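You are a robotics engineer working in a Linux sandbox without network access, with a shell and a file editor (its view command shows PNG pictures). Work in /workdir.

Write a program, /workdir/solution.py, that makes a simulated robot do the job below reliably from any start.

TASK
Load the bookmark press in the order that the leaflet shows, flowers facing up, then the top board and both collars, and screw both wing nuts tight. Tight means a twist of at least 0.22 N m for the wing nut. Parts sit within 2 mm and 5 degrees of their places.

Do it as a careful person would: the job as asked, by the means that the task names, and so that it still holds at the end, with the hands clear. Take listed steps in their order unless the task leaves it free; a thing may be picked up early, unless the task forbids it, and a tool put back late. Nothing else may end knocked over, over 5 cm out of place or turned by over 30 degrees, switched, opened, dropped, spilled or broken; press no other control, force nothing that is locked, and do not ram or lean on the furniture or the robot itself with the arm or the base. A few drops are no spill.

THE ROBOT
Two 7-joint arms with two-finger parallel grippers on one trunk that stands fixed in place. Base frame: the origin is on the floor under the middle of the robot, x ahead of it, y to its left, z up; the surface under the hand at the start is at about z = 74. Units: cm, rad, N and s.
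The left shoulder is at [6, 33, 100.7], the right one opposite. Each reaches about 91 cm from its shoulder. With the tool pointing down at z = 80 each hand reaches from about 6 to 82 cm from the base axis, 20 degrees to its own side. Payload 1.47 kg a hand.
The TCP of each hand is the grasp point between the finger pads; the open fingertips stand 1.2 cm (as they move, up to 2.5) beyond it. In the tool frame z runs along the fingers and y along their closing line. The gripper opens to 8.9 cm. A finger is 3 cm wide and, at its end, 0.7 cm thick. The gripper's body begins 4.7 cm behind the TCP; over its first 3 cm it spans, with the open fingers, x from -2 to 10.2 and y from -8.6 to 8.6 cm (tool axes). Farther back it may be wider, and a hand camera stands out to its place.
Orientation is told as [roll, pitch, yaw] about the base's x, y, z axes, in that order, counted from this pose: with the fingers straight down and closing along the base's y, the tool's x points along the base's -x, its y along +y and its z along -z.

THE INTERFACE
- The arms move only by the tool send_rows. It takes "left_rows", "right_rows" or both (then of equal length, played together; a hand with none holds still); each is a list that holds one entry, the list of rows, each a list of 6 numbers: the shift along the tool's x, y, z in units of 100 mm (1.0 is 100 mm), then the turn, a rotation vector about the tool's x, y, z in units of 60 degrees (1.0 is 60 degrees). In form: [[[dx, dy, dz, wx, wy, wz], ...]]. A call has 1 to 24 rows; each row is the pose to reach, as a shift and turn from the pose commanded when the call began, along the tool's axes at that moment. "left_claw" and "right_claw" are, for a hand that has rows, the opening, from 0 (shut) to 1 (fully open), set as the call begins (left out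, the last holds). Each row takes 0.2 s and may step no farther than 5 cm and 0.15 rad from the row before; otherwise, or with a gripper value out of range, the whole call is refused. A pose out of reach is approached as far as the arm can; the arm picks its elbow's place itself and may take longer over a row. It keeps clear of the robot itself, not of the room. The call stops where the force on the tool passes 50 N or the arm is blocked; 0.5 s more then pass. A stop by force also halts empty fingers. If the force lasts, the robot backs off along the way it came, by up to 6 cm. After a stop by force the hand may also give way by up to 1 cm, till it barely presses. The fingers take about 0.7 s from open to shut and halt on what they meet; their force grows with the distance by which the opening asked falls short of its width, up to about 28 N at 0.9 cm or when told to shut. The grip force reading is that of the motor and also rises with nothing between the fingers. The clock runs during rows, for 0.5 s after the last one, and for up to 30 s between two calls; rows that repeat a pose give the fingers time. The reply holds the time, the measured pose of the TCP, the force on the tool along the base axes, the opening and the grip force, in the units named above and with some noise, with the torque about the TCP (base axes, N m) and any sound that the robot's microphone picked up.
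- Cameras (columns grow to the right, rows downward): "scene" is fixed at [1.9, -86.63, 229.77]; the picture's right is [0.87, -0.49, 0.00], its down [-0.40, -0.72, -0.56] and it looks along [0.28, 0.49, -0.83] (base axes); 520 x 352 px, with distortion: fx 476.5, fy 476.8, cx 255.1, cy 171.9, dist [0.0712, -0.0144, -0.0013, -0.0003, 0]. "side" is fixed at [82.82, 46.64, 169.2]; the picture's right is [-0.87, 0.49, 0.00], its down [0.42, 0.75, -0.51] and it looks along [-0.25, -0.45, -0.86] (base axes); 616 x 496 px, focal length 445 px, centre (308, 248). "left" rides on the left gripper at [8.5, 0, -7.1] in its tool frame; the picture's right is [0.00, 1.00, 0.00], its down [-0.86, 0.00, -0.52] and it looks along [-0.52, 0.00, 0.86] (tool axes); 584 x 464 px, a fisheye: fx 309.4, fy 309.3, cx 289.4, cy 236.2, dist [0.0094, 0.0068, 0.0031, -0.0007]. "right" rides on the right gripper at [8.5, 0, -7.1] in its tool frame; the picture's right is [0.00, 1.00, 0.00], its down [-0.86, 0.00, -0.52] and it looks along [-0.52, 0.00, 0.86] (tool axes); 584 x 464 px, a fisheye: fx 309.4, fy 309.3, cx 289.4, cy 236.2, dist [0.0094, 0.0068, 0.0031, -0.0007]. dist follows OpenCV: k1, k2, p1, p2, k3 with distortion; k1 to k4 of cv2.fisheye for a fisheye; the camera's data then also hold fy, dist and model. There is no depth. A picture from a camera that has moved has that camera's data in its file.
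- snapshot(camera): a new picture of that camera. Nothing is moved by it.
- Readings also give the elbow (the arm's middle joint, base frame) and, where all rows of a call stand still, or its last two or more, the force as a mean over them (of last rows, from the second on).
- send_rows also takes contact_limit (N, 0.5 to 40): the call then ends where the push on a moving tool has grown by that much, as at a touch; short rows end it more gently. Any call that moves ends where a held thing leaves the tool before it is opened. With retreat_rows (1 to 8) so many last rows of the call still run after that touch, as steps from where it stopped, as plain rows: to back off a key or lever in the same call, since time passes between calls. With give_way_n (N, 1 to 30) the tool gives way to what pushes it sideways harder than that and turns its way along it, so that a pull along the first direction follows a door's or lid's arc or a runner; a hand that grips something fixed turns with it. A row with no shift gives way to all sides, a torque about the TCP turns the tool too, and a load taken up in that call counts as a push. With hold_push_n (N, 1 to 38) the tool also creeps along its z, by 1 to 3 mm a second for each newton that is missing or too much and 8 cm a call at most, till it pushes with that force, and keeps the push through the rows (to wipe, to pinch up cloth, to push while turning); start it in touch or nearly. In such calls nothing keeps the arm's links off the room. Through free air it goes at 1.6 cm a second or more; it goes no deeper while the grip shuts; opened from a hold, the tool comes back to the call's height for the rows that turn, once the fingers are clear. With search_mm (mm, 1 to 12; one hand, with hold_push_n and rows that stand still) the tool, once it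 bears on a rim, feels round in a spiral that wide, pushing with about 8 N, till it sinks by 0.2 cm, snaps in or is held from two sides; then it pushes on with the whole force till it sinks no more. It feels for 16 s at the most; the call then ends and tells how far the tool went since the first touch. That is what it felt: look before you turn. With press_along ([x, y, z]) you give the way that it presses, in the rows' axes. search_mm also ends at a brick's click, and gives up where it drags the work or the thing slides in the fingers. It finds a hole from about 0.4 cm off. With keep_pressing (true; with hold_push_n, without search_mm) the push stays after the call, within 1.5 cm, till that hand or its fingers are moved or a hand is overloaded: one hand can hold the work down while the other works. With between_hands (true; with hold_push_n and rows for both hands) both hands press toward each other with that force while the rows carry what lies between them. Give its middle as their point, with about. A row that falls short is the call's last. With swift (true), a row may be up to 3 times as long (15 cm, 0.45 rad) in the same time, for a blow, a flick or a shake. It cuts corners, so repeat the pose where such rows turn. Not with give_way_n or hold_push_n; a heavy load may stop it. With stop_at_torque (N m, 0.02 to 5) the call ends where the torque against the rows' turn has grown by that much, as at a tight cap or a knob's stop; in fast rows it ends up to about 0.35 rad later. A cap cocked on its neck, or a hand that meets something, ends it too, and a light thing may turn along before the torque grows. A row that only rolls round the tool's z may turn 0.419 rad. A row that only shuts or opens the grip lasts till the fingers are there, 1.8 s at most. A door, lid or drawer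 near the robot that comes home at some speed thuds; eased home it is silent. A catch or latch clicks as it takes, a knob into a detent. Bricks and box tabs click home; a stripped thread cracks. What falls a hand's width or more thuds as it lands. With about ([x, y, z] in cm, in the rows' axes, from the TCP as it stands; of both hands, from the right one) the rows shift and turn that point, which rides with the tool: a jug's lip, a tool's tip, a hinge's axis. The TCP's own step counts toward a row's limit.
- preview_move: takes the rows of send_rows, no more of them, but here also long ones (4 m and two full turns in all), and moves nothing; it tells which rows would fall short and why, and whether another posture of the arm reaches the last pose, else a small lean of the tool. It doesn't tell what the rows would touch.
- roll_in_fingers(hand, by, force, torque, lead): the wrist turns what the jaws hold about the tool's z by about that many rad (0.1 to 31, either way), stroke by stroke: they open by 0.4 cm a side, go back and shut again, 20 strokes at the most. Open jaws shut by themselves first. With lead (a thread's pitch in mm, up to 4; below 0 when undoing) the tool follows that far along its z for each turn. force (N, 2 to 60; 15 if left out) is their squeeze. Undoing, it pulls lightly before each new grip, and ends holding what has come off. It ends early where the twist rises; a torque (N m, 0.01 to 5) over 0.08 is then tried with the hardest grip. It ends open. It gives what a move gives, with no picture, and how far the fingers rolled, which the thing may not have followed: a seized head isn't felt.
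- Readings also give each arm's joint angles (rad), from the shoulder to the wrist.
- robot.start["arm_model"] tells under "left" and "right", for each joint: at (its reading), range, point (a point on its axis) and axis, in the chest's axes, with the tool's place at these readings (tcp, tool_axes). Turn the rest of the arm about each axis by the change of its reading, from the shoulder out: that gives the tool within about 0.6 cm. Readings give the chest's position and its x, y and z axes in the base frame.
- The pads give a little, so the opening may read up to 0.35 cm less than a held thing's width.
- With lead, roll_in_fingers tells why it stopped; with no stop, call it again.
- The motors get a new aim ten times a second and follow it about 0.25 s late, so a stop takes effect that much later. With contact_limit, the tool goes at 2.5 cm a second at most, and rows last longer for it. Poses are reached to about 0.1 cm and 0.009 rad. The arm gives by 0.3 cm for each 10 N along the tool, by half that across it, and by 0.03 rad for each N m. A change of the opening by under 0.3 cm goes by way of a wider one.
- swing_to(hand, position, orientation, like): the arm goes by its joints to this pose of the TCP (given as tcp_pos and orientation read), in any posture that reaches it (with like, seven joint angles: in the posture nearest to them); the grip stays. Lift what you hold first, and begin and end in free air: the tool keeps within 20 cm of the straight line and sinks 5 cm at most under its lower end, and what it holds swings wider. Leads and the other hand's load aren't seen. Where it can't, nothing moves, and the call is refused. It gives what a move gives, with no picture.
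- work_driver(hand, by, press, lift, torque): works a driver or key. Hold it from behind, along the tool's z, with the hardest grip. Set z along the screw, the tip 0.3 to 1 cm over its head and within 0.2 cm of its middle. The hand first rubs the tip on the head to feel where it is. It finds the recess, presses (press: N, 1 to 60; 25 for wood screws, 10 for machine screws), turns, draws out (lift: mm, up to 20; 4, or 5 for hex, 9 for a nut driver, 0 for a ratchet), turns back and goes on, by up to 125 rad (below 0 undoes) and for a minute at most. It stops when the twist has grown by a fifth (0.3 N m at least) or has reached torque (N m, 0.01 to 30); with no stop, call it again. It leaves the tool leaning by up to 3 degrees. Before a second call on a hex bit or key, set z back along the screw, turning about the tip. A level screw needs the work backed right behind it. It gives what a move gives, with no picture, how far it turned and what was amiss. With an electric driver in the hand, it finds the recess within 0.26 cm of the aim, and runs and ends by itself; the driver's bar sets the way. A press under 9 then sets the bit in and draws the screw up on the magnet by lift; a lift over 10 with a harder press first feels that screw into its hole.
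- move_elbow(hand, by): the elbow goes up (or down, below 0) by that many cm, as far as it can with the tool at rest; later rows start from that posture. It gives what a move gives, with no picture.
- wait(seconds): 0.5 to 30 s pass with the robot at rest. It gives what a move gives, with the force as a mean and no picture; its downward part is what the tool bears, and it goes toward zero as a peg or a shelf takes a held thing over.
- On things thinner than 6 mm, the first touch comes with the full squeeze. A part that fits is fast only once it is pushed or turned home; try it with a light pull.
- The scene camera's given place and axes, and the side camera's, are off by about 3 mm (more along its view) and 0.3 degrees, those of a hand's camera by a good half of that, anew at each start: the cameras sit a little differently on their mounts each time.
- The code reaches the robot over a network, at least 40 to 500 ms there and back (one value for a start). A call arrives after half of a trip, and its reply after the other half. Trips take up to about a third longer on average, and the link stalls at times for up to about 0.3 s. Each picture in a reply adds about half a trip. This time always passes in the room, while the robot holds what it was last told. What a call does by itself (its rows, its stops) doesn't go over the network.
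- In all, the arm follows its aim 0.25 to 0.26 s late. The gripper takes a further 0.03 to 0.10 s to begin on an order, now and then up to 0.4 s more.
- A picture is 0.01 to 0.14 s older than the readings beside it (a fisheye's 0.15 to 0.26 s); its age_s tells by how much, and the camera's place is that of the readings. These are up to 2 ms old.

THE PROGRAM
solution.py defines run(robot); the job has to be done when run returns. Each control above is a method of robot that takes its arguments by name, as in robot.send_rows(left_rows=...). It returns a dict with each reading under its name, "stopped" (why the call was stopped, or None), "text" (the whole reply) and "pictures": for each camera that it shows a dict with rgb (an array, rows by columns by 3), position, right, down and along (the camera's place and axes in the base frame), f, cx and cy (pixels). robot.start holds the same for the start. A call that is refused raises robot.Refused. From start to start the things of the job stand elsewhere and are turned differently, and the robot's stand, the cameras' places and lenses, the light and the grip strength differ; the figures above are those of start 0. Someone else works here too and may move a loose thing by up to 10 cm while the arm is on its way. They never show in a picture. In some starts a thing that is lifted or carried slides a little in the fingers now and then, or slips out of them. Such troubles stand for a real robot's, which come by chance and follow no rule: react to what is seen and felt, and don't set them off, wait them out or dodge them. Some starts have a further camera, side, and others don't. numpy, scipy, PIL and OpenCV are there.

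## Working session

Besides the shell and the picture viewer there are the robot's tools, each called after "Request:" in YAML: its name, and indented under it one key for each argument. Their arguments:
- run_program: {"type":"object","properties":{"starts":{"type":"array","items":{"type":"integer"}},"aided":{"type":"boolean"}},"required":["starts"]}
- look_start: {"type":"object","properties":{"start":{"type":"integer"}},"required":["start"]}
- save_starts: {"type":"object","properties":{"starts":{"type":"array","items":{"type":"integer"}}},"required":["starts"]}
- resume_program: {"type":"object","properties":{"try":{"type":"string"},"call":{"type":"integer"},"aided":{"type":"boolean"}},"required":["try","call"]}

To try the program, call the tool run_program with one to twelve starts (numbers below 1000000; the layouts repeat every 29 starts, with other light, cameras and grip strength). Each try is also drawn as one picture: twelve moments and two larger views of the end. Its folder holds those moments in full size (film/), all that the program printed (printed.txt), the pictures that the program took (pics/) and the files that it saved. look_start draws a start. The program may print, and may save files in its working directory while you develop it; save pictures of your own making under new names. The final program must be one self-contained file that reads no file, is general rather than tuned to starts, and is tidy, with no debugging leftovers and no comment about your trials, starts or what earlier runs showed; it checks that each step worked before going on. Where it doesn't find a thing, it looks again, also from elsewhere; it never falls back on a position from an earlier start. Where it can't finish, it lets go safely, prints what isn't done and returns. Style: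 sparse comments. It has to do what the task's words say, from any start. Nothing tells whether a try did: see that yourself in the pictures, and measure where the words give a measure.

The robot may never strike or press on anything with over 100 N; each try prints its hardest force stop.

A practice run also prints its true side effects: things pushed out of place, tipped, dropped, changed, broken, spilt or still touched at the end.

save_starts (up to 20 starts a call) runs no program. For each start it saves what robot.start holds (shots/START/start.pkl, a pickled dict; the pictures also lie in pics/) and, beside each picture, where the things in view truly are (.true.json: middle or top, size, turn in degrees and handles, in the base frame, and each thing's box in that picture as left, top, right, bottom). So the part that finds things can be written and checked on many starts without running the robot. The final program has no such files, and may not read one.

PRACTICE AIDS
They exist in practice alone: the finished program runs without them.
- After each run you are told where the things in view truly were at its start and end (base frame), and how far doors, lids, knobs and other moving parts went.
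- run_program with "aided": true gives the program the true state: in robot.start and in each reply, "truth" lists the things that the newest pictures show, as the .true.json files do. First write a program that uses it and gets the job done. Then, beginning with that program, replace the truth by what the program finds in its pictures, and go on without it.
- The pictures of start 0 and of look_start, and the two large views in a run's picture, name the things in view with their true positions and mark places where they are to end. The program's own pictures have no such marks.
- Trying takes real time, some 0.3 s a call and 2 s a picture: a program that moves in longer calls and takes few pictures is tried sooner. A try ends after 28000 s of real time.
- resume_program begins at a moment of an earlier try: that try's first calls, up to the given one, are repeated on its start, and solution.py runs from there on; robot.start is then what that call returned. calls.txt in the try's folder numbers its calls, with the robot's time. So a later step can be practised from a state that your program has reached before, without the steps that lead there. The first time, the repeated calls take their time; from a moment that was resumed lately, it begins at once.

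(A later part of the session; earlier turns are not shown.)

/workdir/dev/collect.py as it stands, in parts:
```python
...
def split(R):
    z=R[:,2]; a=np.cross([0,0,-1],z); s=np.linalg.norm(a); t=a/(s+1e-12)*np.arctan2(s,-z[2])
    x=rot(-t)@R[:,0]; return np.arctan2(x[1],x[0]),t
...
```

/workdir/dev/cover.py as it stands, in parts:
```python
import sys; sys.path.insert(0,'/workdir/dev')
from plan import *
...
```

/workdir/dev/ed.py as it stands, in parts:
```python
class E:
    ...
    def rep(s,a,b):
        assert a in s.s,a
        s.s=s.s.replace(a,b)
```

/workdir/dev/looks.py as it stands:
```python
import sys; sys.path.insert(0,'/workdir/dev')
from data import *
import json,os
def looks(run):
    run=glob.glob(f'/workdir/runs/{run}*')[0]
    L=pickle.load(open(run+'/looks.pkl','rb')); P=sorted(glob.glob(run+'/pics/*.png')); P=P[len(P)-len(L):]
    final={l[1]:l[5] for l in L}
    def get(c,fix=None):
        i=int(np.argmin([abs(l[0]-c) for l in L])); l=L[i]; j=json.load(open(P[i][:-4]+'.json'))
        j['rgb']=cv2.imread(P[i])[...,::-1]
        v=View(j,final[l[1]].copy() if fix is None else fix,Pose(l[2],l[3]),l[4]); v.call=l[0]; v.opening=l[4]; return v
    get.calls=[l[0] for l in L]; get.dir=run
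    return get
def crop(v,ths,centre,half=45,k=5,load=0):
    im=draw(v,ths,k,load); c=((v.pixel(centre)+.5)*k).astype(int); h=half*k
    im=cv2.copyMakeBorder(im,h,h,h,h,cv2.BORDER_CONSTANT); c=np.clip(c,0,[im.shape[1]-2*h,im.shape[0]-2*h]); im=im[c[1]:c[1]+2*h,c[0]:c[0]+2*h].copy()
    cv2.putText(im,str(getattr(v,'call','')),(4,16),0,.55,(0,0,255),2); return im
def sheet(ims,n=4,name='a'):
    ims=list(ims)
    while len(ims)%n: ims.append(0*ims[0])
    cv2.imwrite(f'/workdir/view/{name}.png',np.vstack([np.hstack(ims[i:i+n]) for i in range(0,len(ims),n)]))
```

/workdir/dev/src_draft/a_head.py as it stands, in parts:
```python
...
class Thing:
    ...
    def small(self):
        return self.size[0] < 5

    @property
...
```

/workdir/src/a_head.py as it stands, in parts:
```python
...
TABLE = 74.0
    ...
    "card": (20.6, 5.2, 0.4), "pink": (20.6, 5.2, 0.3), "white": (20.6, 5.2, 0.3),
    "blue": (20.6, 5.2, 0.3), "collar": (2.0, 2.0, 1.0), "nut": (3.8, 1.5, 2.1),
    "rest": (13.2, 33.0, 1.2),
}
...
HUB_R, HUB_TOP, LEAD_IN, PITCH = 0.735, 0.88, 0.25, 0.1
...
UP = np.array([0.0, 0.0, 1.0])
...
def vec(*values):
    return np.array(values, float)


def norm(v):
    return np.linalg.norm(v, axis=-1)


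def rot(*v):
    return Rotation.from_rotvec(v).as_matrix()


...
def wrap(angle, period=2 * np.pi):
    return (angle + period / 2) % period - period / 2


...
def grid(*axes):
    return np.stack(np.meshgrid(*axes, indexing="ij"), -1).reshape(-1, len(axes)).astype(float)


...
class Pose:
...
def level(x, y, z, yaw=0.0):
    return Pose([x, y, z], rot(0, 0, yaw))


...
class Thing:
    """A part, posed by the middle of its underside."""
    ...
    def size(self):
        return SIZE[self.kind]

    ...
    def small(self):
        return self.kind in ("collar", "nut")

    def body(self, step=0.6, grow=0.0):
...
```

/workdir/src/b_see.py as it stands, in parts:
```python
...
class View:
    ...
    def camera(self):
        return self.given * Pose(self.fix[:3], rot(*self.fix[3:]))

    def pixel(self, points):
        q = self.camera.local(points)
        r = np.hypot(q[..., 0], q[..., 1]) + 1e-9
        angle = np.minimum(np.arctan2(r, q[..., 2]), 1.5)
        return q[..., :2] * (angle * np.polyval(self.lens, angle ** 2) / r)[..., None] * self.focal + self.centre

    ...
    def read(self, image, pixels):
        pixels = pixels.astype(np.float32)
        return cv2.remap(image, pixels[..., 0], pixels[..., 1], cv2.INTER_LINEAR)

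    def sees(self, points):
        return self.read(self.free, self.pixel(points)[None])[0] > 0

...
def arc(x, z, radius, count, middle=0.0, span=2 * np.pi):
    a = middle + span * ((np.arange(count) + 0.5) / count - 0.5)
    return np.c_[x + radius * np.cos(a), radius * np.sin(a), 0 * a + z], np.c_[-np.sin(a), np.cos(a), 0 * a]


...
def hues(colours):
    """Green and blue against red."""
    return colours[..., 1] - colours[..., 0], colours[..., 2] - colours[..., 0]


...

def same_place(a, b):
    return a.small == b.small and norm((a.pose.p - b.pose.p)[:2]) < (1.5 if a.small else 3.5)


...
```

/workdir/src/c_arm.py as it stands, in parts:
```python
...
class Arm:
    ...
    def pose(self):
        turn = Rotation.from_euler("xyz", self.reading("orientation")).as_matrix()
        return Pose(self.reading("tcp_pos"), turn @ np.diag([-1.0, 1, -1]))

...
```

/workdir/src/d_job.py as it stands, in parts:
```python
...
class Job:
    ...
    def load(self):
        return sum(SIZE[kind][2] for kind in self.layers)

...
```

```bash
cd /workdir; cat > dev/nutset.py <<'E'
from looks import *
import re
def nutset(batch='022'):
    """[(run, centre, yaw, [calls])] for nuts at rest"""
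    out=[]
    for d in sorted(glob.glob(f'/workdir/runs/{batch}_start*')):
        run=d.split('/')[-1]; L=open(d+'/log.txt',errors='ignore').read().splitlines()
        ev=[(int(re.match(r'\[(\d+)\]',l).group(1)),l) for l in L if re.match(r'\[\d+\] (TRUTH|INJECT|GOT)',l)]
        calls=[l[0] for l in pickle.load(open(d+'/looks.pkl','rb'))]
        for (c,l),(c2,_) in zip(ev,ev[1:]+[(10**9,'')]):
            if 'TRUTH' in l:
                T=[t for t in eval(l.split('TRUTH',1)[1]) if t[0]=='nut']
                if len(T)==1: out.append((run,np.array(T[0][1]),T[0][2],[k for k in calls if c<=k<c2]))
    return out
if __name__=='__main__':
    for r in nutset():
        if len(r[3])>=2 or r[1][2]<74.9: print(r[0],r[1],r[2],r[3][:12],len(r[3]))
E
cd dev; python nutset.py; python -c "
import pickle;print([l[0] for l in pickle.load(open('/workdir/runs/021_start320/looks.pkl','rb')) if l[0]>370])"; grep -a "LOST\|searched" /workdir/runs/021_start320/log.txt | cut -c1-200 | head
```

```text
022_start348 [41.3 29.6 75. ] 10 [58, 60] 2
022_start348 [31.1 23.5 74.6] 48 [71, 73, 78, 83, 85, 90, 95, 97, 102, 107, 109, 114] 74
022_start350 [42.5  6.3 75. ] 79 [45, 47] 2
022_start350 [48.  -1.9 75. ] -96 [60, 62, 64, 66, 68, 70, 72, 74, 76, 78, 80, 82] 90
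022_start351 [62.7 18.1 75. ] -8 [46, 48] 2
022_start351 [62.9 21.6 75. ] 33 [59, 61, 66] 3
022_start351 [51.1 20.1 75. ] -76 [72, 74] 2
022_start351 [73.2 18.6 75. ] 38 [85, 87] 2
022_start352 [72.9 14.1 75. ] -155 [35, 37, 39] 3
022_start352 [51.2  1.7 75. ] -13 [50, 52] 2
022_start352 [51.6 -3.5 75. ] -19 [63, 65] 2
022_start352 [65.5 21.2 75. ] -61 [76, 78] 2
022_start352 [ 52.5 -10.9  74.6] -93 [90, 94, 98] 3
022_start352 [ 52.2 -10.6  74.7] -96 [107, 111] 2
022_start352 [ 53.5 -11.5  74.7] -150 [120, 122, 125, 128] 4
022_start352 [ 53.8 -11.8  74.6] -146 [136, 139, 142, 145, 148, 151] 6
022_start352 [53.5 -9.6 75. ] 164 [159, 161] 2
022_start353 [ 32.8 -17.9  74.7] -129 [58, 61, 64, 67, 70, 73] 6
022_start353 [ 30.2 -14.7  74.6] -153 [83, 86, 89, 92, 95, 98, 101, 104, 107, 110, 113, 116] 12
022_start353 [ 30.2 -14.7  74.6] -153 [184, 186, 188, 190, 193, 195, 197, 199, 201, 203, 205, 207] 63
022_start356 [ 48.2 -18.   75. ] -18 [46, 48, 50] 3
022_start356 [ 47.1 -18.   75. ] -11 [64, 66] 2
022_start356 [ 47.1 -17.9  75. ] 0 [80, 85] 2
022_start356 [ 41.2 -19.   74.7] 154 [91, 94] 2
022_start356 [ 41.1 -21.   75. ] 175 [108, 110] 2
022_start356 [ 35.5 -16.2  75. ] -111 [121, 123] 2
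022_start356 [ 43.1 -21.8  74.6] 124 [134, 139] 2
022_start356 [ 42.4 -19.   74.7] 138 [152, 155, 160] 3
022_start356 [ 43.8 -18.   75. ] 138 [173, 175] 2
022_start356 [53.9 -1.9 75. ] 81 [254, 256] 2
022_start356 [ 70.8 -13.1  75. ] 71 [267, 269] 2
022_start356 [54.2 -2.7 75. ] -15 [282, 284] 2
022_start356 [59.6 -6.6 75. ] -14 [296, 298] 2
022_start358 [64.8  3.5 75. ] -1 [46, 48] 2
022_start358 [54.6 -3.5 75. ] -22 [73, 75] 2
022_start358 [52.   2.3 75. ] -19 [86, 88] 2
022_start358 [52.2  2.5 75. ] -42 [100, 102] 2
022_start360 [63.2  3.9 75. ] -11 [33, 35, 37] 3
022_start360 [62.2 -8.8 75. ] 42 [48, 50] 2
022_start360 [ 66.4 -15.   75. ] 1 [61, 63] 2
022_start360 [ 62.3 -14.5  75. ] -46 [74, 76] 2
022_start360 [62.3 -9.9 74.6] 13 [87, 90, 93, 96, 99, 102, 105, 108, 111, 114, 117, 120] 66
022_start362 [70.3  0.9 75. ] 31 [33, 38] 2
022_start362 [62.9  2.6 75. ] 33 [47, 49, 51] 3
022_start362 [55.9  4.7 75. ] -104 [62, 64] 2
022_start362 [41.  17.8 75. ] 41 [76, 78] 2
022_start362 [38.6  9.2 75. ] -13 [89, 91] 2
022_start362 [39.  16.1 75. ] -61 [102, 104] 2
022_start364 [42.  -3.4 75. ] 75 [48, 50] 2
022_start364 [39.5 -7.7 75. ] -12 [62, 64] 2
022_start364 [ 38.  -10.1  75. ] 51 [75, 77] 2
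022_start364 [44.9 -8.7 75. ] 2 [88, 90] 2
022_start366 [ 41.3 -11.3  75. ] -54 [47, 49] 2
022_start366 [52.4 12.9 74.6] 110 [64, 67] 2
022_start366 [50.6 11.8 75. ] 152 [75, 77] 2
022_start366 [ 40.3 -16.7  75. ] 161 [90, 92] 2
022_start366 [38.8 -8.1 75. ] -88 [103, 105] 2
022_start368 [45.8 -4.9 75. ] 140 [60, 62] 2
[372, 374, 376, 381, 386, 388, 390, 392, 394, 396, 398, 402, 404, 406, 408, 410, 412, 414, 416, 419, 421, 423, 425, 427, 429, 431, 433, 435, 437, 439, 441, 444, 446, 448, 450, 452, 454, 456, 458, 461, 463, 465, 467, 469, 471, 473, 475, 478, 480, 482, 484, 486, 488, 490, 492, 495, 497, 499, 501, 503, 505, 507, 509, 513, 515, 517, 519, 521, 523, 525, 527, 529, 533, 535, 537, 539, 541, 543, 545, 548, 550, 552, 554, 556, 558, 560, 562, 566, 568, 570, 572, 574, 576, 578, 580, 583, 585, 587, 589, 591, 593, 595, 597, 602, 604, 606, 608, 610, 612, 614, 616, 620, 622, 624, 626, 628, 630, 632, 634, 637, 639, 641, 643, 645, 647, 649, 651, 654, 656, 658, 660, 662, 664, 666, 668, 673, 675, 677, 679, 681, 683, 685, 687, 691, 693, 695, 697, 699, 701, 703, 705, 709, 711, 713, 715, 717, 719, 721, 723, 726, 728, 730, 732, 734, 736, 738, 740, 743, 745, 747, 749, 751, 753, 755, 757, 761, 763, 765, 767, 769, 771, 773, 775, 777, 780, 782, 784, 786, 788, 790, 792, 795, 797, 799, 801, 803, 805, 807, 809, 811, 814, 816, 818, 820, 822, 824, 826, 830, 832, 834, 836, 838, 840, 842, 844, 847, 849, 851, 853, 855, 857, 859, 861, 863, 865, 867, 869, 872, 874, 876, 878, 880, 882, 884, 886, 888, 891, 893, 895, 897, 899, 901, 903, 907, 909, 911, 913, 915, 917, 919, 921]
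[384] LOST nut [53.463 10.309 85.505]
[416] searched nut [(array([44.455,  3.144, 74.   ]), np.float64(3.5311350570122276e-05), np.float32(0.6042672))]
[419] LOST nut [44.455  3.144 74.   ]
[425] searched nut [(array([45.656,  5.751, 74.   ]), np.float64(5.6139028713724214e-05), np.float32(0.55890054))]
[427] LOST nut [45.656  5.751 74.   ]
[458] searched nut [(array([44.459,  3.076, 74.   ]), np.float64(5.2276633348461844e-05), np.float32(0.6241877)), (array([45.54 ,  5.821, 74.   ]), np.float64(1.7982454370495433e-05), np.float32(0.611
[461] LOST nut [44.459  3.076 74.   ]
[492] searched nut [(array([44.455,  3.105, 74.   ]), np.float64(4.561808642719957e-05), np.float32(0.59632295)), (array([45.603,  5.816, 74.   ]), np.float64(2.0241460051286014e-06), np.float32(0.580
[495] LOST nut [44.455  3.105 74.   ]
[527] searched nut [(array([45.53 ,  5.804, 74.   ]), np.float64(1.1395131435236027e-05), np.float32(0.6267768)), (array([44.463,  3.02 , 74.   ]), np.float64(1.7592220281752393e-05), np.float32(0.595
```

```bash
cd /workdir; cat > /tmp/e.py <<'E'
import sys; sys.path.insert(0,'/workdir/dev')
from ed import E
with E('src/a_head.py') as e:
    e.rep('''"nut": (3.8, 1.5, 2.1),
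    "rest"''','''"nut": (3.8, 1.5, 2.1),
    "toppled nut": (2.4, 3.6, 1.5), "rest"''')
    e.rep('''        return self.kind in ("collar", "nut")
''','''        return self.size[0] < 5
''')
with E('src/b_see.py') as e:
    e.rep('''def same_place(a, b):
''','''# A wing's outline, and the pitch and roll of a nut that stands, lies on its side, rests on its wings or is upturned.
WING = ((0.65, 0.9), (0.95, 2.1), (1.55, 2.1), (1.82, 1.75), (1.8, 1.35), (1.15, 0.35), (0.735, 0.15))
POSTURES = ((0, 0), (1.57, 0), (1.57, 0.3), (1.57, -0.3), (2.03, 0), (np.pi, 0))


def steel(view, xs, ys):
    """How grey the picture is over that grid, at the height of a nut's middle, and where it shows the grid."""
    pixels = view.pixel(grid(xs, ys, [TABLE + 0.8]).reshape(len(xs), len(ys), 3))
    return hues(np.log(view.read(view.rgb, pixels) + 10))[1], view.read(view.free, pixels)


def steel_spots(views):
    """The places where something small and grey lies, the plainest first."""
    xs, ys, total, count = np.arange(22, 100, 0.25), np.arange(-65, 65, 0.25), 0, 0.5
    for view in views:
        grey, seen = steel(view, xs, ys)
        seen = cv2.erode(seen, np.ones((13, 13)))
        total += seen * cv2.morphologyEx(cv2.GaussianBlur(grey, (0, 0), 2), cv2.MORPH_TOPHAT, np.ones((17, 17)))
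        count += seen
    score = total / count
    peaks = np.argwhere((score > 0.08) & (score == cv2.dilate(score, np.ones((17, 17)))))
    return [vec(xs[i], ys[j], TABLE) for i, j in sorted(peaks, key=lambda at: -score[tuple(at)])]


def nut_solids(pitch, roll, yaw):
    """The hub and wings of a nut that lies so, with the middle between its wing tips over the origin."""
    hub = np.r_[arc(0, 0, HUB_R, 14)[0], arc(0, HUB_TOP, HUB_R, 14)[0]]
    wings = np.array([(x, y, z) for y, z in WING for x in (-0.15, 0.15)])
    R = rot(0, 0, yaw) @ rot(0, pitch, 0) @ rot(0, 0, roll)
    solids = [(points - 1.4 * UP) @ R.T for points in (hub, wings, wings * [1, -1, 1])]
    return [points - np.concatenate(solids)[:, 2].min() * UP for points in solids]


def match_nut(views, p, postures=POSTURES, cell=0.1, half=28):
    """The nut near `p` whose silhouettes fit the pictures best. One picture can't tell whether it stands."""
    offsets, best = cell * np.arange(-half - 16, half + 17), Thing("nut", Pose(p))
    patches = [(view.camera.p - p, *steel(view, p[0] + offsets, p[1] + offsets)) for view in views]
    patches = [(eye / eye[2], grey) for eye, grey, seen in patches if seen[half:-half, half:-half].all()]
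    for (pitch, roll), yaw in itertools.product(postures if patches else (), np.arange(30) * np.pi / 15):
        fit, solids = 0, nut_solids(pitch, roll, yaw)
        for ray, grey in patches:
            stencil = np.zeros((2 * half + 1,) * 2, np.float32)
            for points in solids:
                shadow = (points - (points[:, 2:] - 0.8) * ray)[:, 1::-1] / cell + half
                cv2.fillConvexPoly(stencil, cv2.convexHull(np.rint(shadow).astype(np.int32)), 1)
            fit += cv2.matchTemplate(grey, stencil, cv2.TM_CCOEFF_NORMED) / len(patches)
        if fit.max() > best.score:
            x, y = p[:2] + offsets[half:][list(np.unravel_index(fit.argmax(), fit.shape))]
            best = Thing("toppled nut" if pitch else "nut", level(x, y, TABLE, yaw + np.pi / 2 * (not pitch)), fit.max())
            best.pitch = pitch, roll, len(patches)  #DBG
    return best


def same_place(a, b):
''')
E
python /tmp/e.py; cat > /tmp/t3.py <<'E'
import sys; sys.path.insert(0,'/workdir/dev')
from nutset import *
sets=nutset()+[('021_start320',np.array([44.7,4.9,74.7]),59,[386,388,390,392,394,396,398,402,404,406,408,410,412,414,416,419,421,423,425,427])]
G={}
for run,c,yaw,calls in sets:
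    if len(calls)<2: continue
    g=G.setdefault(run,looks(run)); V=[g(k) for k in calls[:40]]
    V=[v for v in V if v.sees(np.array([c+[dx,dy,0] for dx in (-2,2) for dy in (-2,2)])).all() and norm(v.camera.p-c)<45]
    p=np.r_[c[:2]+[.4,-.3],74]
    for i in range(0,min(len(V),9),3):
        W=V[i:i+3]
        t0=time.time() if 0 else 0
        a=match_nut(W,p,POSTURES[:1]); b=match_nut(W,p,POSTURES[1:])
        if not a.score: continue
        up=c[2]>74.9 and not (run.endswith('350') and yaw==-96)
        w=a if a.score>b.score else b
        print(run[-3:],c,yaw,'n',len(W),'UP ' if up else 'TOP','up %.2f top %.2f'%(a.score,b.score),b.pitch[:2],'d',(w.pose.p-c)[:2],'dyaw %.0f'%np.degrees(wrap(w.pose.yaw+(w is b)*np.pi/2-np.radians(yaw),np.pi)),'' if up==(w is a) else '   WRONG',flush=True)
E
time python /tmp/t3.py
```

```text
348 [41.3 29.6 75. ] 10 n 2 UP  up 0.62 top 0.57 (3.141592653589793, 0) d [-0.2  0.1] dyaw -4 
348 [31.1 23.5 74.6] 48 n 3 TOP up 0.61 top 0.75 (2.03, 0) d [-0.4  0.3] dyaw -6 
348 [31.1 23.5 74.6] 48 n 3 TOP up 0.57 top 0.74 (2.03, 0) d [-0.4  0.3] dyaw -6 
348 [31.1 23.5 74.6] 48 n 3 TOP up 0.57 top 0.72 (2.03, 0) d [-0.4  0.3] dyaw -6 
350 [42.5  6.3 75. ] 79 n 2 UP  up 0.75 top 0.65 (3.141592653589793, 0) d [0.  0.1] dyaw -1 
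350 [48.  -1.9 75. ] -96 n 3 TOP up 0.65 top 0.74 (3.141592653589793, 0) d [-0.1 -0.2] dyaw 6 
350 [48.  -1.9 75. ] -96 n 3 TOP up 0.63 top 0.77 (3.141592653589793, 0) d [-0.2 -0.3] dyaw -6 
350 [48.  -1.9 75. ] -96 n 3 TOP up 0.63 top 0.75 (3.141592653589793, 0) d [-0.1 -0.2] dyaw 6 
351 [62.7 18.1 75. ] -8 n 2 UP  up 0.76 top 0.70 (3.141592653589793, 0) d [-0.1  0. ] dyaw 2 
351 [62.9 21.6 75. ] 33 n 3 UP  up 0.77 top 0.66 (3.141592653589793, 0) d [-0.2 -0.1] dyaw -3 
351 [51.1 20.1 75. ] -76 n 2 UP  up 0.78 top 0.63 (3.141592653589793, 0) d [-0.1  0.1] dyaw -2 
351 [73.2 18.6 75. ] 38 n 2 UP  up 0.78 top 0.71 (3.141592653589793, 0) d [-0.1  0. ] dyaw 4 
352 [72.9 14.1 75. ] -155 n 2 UP  up 0.73 top 0.59 (3.141592653589793, 0) d [-0.1  0.1] dyaw -7 
352 [51.2  1.7 75. ] -13 n 2 UP  up 0.73 top 0.68 (3.141592653589793, 0) d [-0.2  0. ] dyaw -5 
352 [51.6 -3.5 75. ] -19 n 2 UP  up 0.79 top 0.74 (3.141592653589793, 0) d [-0.2  0. ] dyaw 1 
352 [65.5 21.2 75. ] -61 n 2 UP  up 0.80 top 0.70 (3.141592653589793, 0) d [-0.2  0. ] dyaw -5 
352 [ 52.5 -10.9  74.6] -93 n 3 TOP up 0.58 top 0.78 (2.03, 0) d [ 0.3 -0.1] dyaw 3 
352 [ 52.2 -10.6  74.7] -96 n 2 TOP up 0.52 top 0.82 (1.57, 0) d [0.3 0. ] dyaw -6 
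352 [ 53.5 -11.5  74.7] -150 n 3 TOP up 0.62 top 0.84 (1.57, -0.3) d [ 0.2 -0.4] dyaw 0 
352 [ 53.5 -11.5  74.7] -150 n 1 TOP up 0.50 top 0.79 (1.57, 0.3) d [ 0.2 -0.4] dyaw 0 
352 [ 53.8 -11.8  74.6] -146 n 3 TOP up 0.60 top 0.79 (2.03, 0) d [ 0.1 -0.4] dyaw -4 
352 [ 53.8 -11.8  74.6] -146 n 3 TOP up 0.56 top 0.74 (2.03, 0) d [ 0.2 -0.4] dyaw -4 
352 [53.5 -9.6 75. ] 164 n 2 UP  up 0.81 top 0.70 (2.03, 0) d [-0.2 -0.3] dyaw -2 
353 [ 32.8 -17.9  74.7] -129 n 3 TOP up 0.55 top 0.81 (1.57, -0.3) d [ 0.3 -0.4] dyaw 3 
353 [ 32.8 -17.9  74.7] -129 n 3 TOP up 0.56 top 0.78 (1.57, -0.3) d [ 0.3 -0.4] dyaw 3 
353 [ 30.2 -14.7  74.6] -153 n 3 TOP up 0.57 top 0.72 (2.03, 0) d [-0.2  0.2] dyaw -9 
353 [ 30.2 -14.7  74.6] -153 n 3 TOP up 0.56 top 0.78 (2.03, 0) d [-0.1  0.1] dyaw 3 
353 [ 30.2 -14.7  74.6] -153 n 3 TOP up 0.56 top 0.73 (2.03, 0) d [-0.2  0.2] dyaw -9 
353 [ 30.2 -14.7  74.6] -153 n 3 TOP up 0.72 top 0.86 (2.03, 0) d [-0.2  0.2] dyaw 3 
356 [ 48.2 -18.   75. ] -18 n 3 UP  up 0.62 top 0.56 (3.141592653589793, 0) d [-0.1  0. ] dyaw 0 
356 [ 47.1 -18.   75. ] -11 n 2 UP  up 0.61 top 0.50 (3.141592653589793, 0) d [-0.4  0.1] dyaw -7 
356 [ 47.1 -17.9  75. ] 0 n 1 UP  up 0.57 top 0.49 (1.57, 0.3) d [-0.5  0. ] dyaw -6 
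356 [ 41.2 -19.   74.7] 154 n 2 TOP up 0.54 top 0.84 (1.57, 0.3) d [0.1 0.4] dyaw -4 
356 [ 41.1 -21.   75. ] 175 n 2 UP  up 0.60 top 0.50 (3.141592653589793, 0) d [-0.4  0.2] dyaw -1 
356 [ 35.5 -16.2  75. ] -111 n 2 UP  up 0.67 top 0.57 (3.141592653589793, 0) d [-0.3  0. ] dyaw 9 
356 [ 43.1 -21.8  74.6] 124 n 2 TOP up 0.64 top 0.81 (2.03, 0) d [-0.4 -0.1] dyaw 2 
356 [ 42.4 -19.   74.7] 138 n 3 TOP up 0.58 top 0.84 (1.57, 0.3) d [-0.3 -0.2] dyaw -0 
356 [ 43.8 -18.   75. ] 138 n 2 UP  up 0.78 top 0.65 (3.141592653589793, 0) d [-0.2  0.2] dyaw 0 
356 [53.9 -1.9 75. ] 81 n 2 UP  up 0.69 top 0.58 (1.57, 0.3) d [-0.3 -0.1] dyaw 9 
356 [ 70.8 -13.1  75. ] 71 n 2 UP  up 0.76 top 0.69 (3.141592653589793, 0) d [0. 0.] dyaw -5 
356 [54.2 -2.7 75. ] -15 n 2 UP  up 0.71 top 0.66 (3.141592653589793, 0) d [-0.2  0. ] dyaw -3 
356 [59.6 -6.6 75. ] -14 n 2 UP  up 0.69 top 0.59 (3.141592653589793, 0) d [-0.2  0. ] dyaw -4 
358 [64.8  3.5 75. ] -1 n 2 UP  up 0.75 top 0.70 (3.141592653589793, 0) d [-0.1  0. ] dyaw -5 
358 [54.6 -3.5 75. ] -22 n 2 UP  up 0.77 top 0.68 (3.141592653589793, 0) d [-0.2  0.1] dyaw 4 
358 [52.   2.3 75. ] -19 n 2 UP  up 0.83 top 0.72 (3.141592653589793, 0) d [-0.3  0.1] dyaw 1 
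358 [52.2  2.5 75. ] -42 n 2 UP  up 0.84 top 0.74 (3.141592653589793, 0) d [-0.1  0. ] dyaw 0 
360 [63.2  3.9 75. ] -11 n 2 UP  up 0.80 top 0.73 (3.141592653589793, 0) d [-0.1  0. ] dyaw 5 
360 [62.2 -8.8 75. ] 42 n 2 UP  up 0.78 top 0.64 (3.141592653589793, 0) d [-0.2 -0.1] dyaw -0 
360 [ 66.4 -15.   75. ] 1 n 2 UP  up 0.72 top 0.65 (3.141592653589793, 0) d [-0.3 -0.1] dyaw 5 
360 [ 62.3 -14.5  75. ] -46 n 2 UP  up 0.75 top 0.57 (3.141592653589793, 0) d [-0.2  0. ] dyaw 4 
360 [62.3 -9.9 74.6] 13 n 3 TOP up 0.59 top 0.78 (2.03, 0) d [ 0.1 -0.5] dyaw 5 
360 [62.3 -9.9 74.6] 13 n 3 TOP up 0.57 top 0.71 (2.03, 0) d [ 0.1 -0.5] dyaw 5 
360 [62.3 -9.9 74.6] 13 n 3 TOP up 0.61 top 0.78 (2.03, 0) d [ 0.1 -0.5] dyaw 5 
362 [70.3  0.9 75. ] 31 n 1 UP  up 0.85 top 0.72 (3.141592653589793, 0) d [-0.1  0. ] dyaw -1 
362 [62.9  2.6 75. ] 33 n 3 UP  up 0.78 top 0.64 (3.141592653589793, 0) d [-0.2  0. ] dyaw -3 
362 [55.9  4.7 75. ] -104 n 2 UP  up 0.66 top 0.63 (3.141592653589793, 0) d [0. 0.] dyaw 2 
362 [41.  17.8 75. ] 41 n 2 UP  up 0.66 top 0.52 (3.141592653589793, 0) d [-0.2  0. ] dyaw 1 
362 [38.6  9.2 75. ] -13 n 2 UP  up 0.79 top 0.73 (3.141592653589793, 0) d [-0.1  0. ] dyaw -5 
362 [39.  16.1 75. ] -61 n 2 UP  up 0.73 top 0.60 (3.141592653589793, 0) d [-0.1  0. ] dyaw -5 
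364 [42.  -3.4 75. ] 75 n 2 UP  up 0.73 top 0.62 (3.141592653589793, 0) d [-0.1  0. ] dyaw 3 
364 [39.5 -7.7 75. ] -12 n 2 UP  up 0.79 top 0.74 (3.141592653589793, 0) d [-0.2  0.1] dyaw -6 
364 [ 38.  -10.1  75. ] 51 n 2 UP  up 0.81 top 0.71 (3.141592653589793, 0) d [-0.1  0. ] dyaw 3 
364 [44.9 -8.7 75. ] 2 n 2 UP  up 0.72 top 0.64 (3.141592653589793, 0) d [-0.1  0. ] dyaw 4 
366 [ 41.3 -11.3  75. ] -54 n 2 UP  up 0.76 top 0.66 (3.141592653589793, 0) d [-0.2  0. ] dyaw 0 
366 [52.4 12.9 74.6] 110 n 2 TOP up 0.64 top 0.85 (2.03, 0) d [0.2 0.1] dyaw 4 
366 [50.6 11.8 75. ] 152 n 2 UP  up 0.63 top 0.57 (3.141592653589793, 0) d [-0.2  0. ] dyaw -2 
366 [ 40.3 -16.7  75. ] 161 n 2 UP  up 0.59 top 0.52 (2.03, 0) d [-0.2 -0.1] dyaw 1 
366 [38.8 -8.1 75. ] -88 n 2 UP  up 0.70 top 0.60 (3.141592653589793, 0) d [-0.1  0. ] dyaw -2 
368 [45.8 -4.9 75. ] 140 n 2 UP  up 0.74 top 0.64 (3.141592653589793, 0) d [-0.1  0.1] dyaw -2 
320 [44.7  4.9 74.7] 59 n 3 TOP up 0.60 top 0.90 (1.57, 0.3) d [ 0.3 -0.2] dyaw -5 
320 [44.7  4.9 74.7] 59 n 3 TOP up 0.57 top 0.90 (1.57, 0.3) d [ 0.2 -0.2] dyaw -5 
320 [44.7  4.9 74.7] 59 n 3 TOP up 0.56 top 0.90 (1.57, 0.3) d [ 0.3 -0.2] dyaw -5 
real	2m17.686s
user	2m15.999s
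sys	0m1.635s
```

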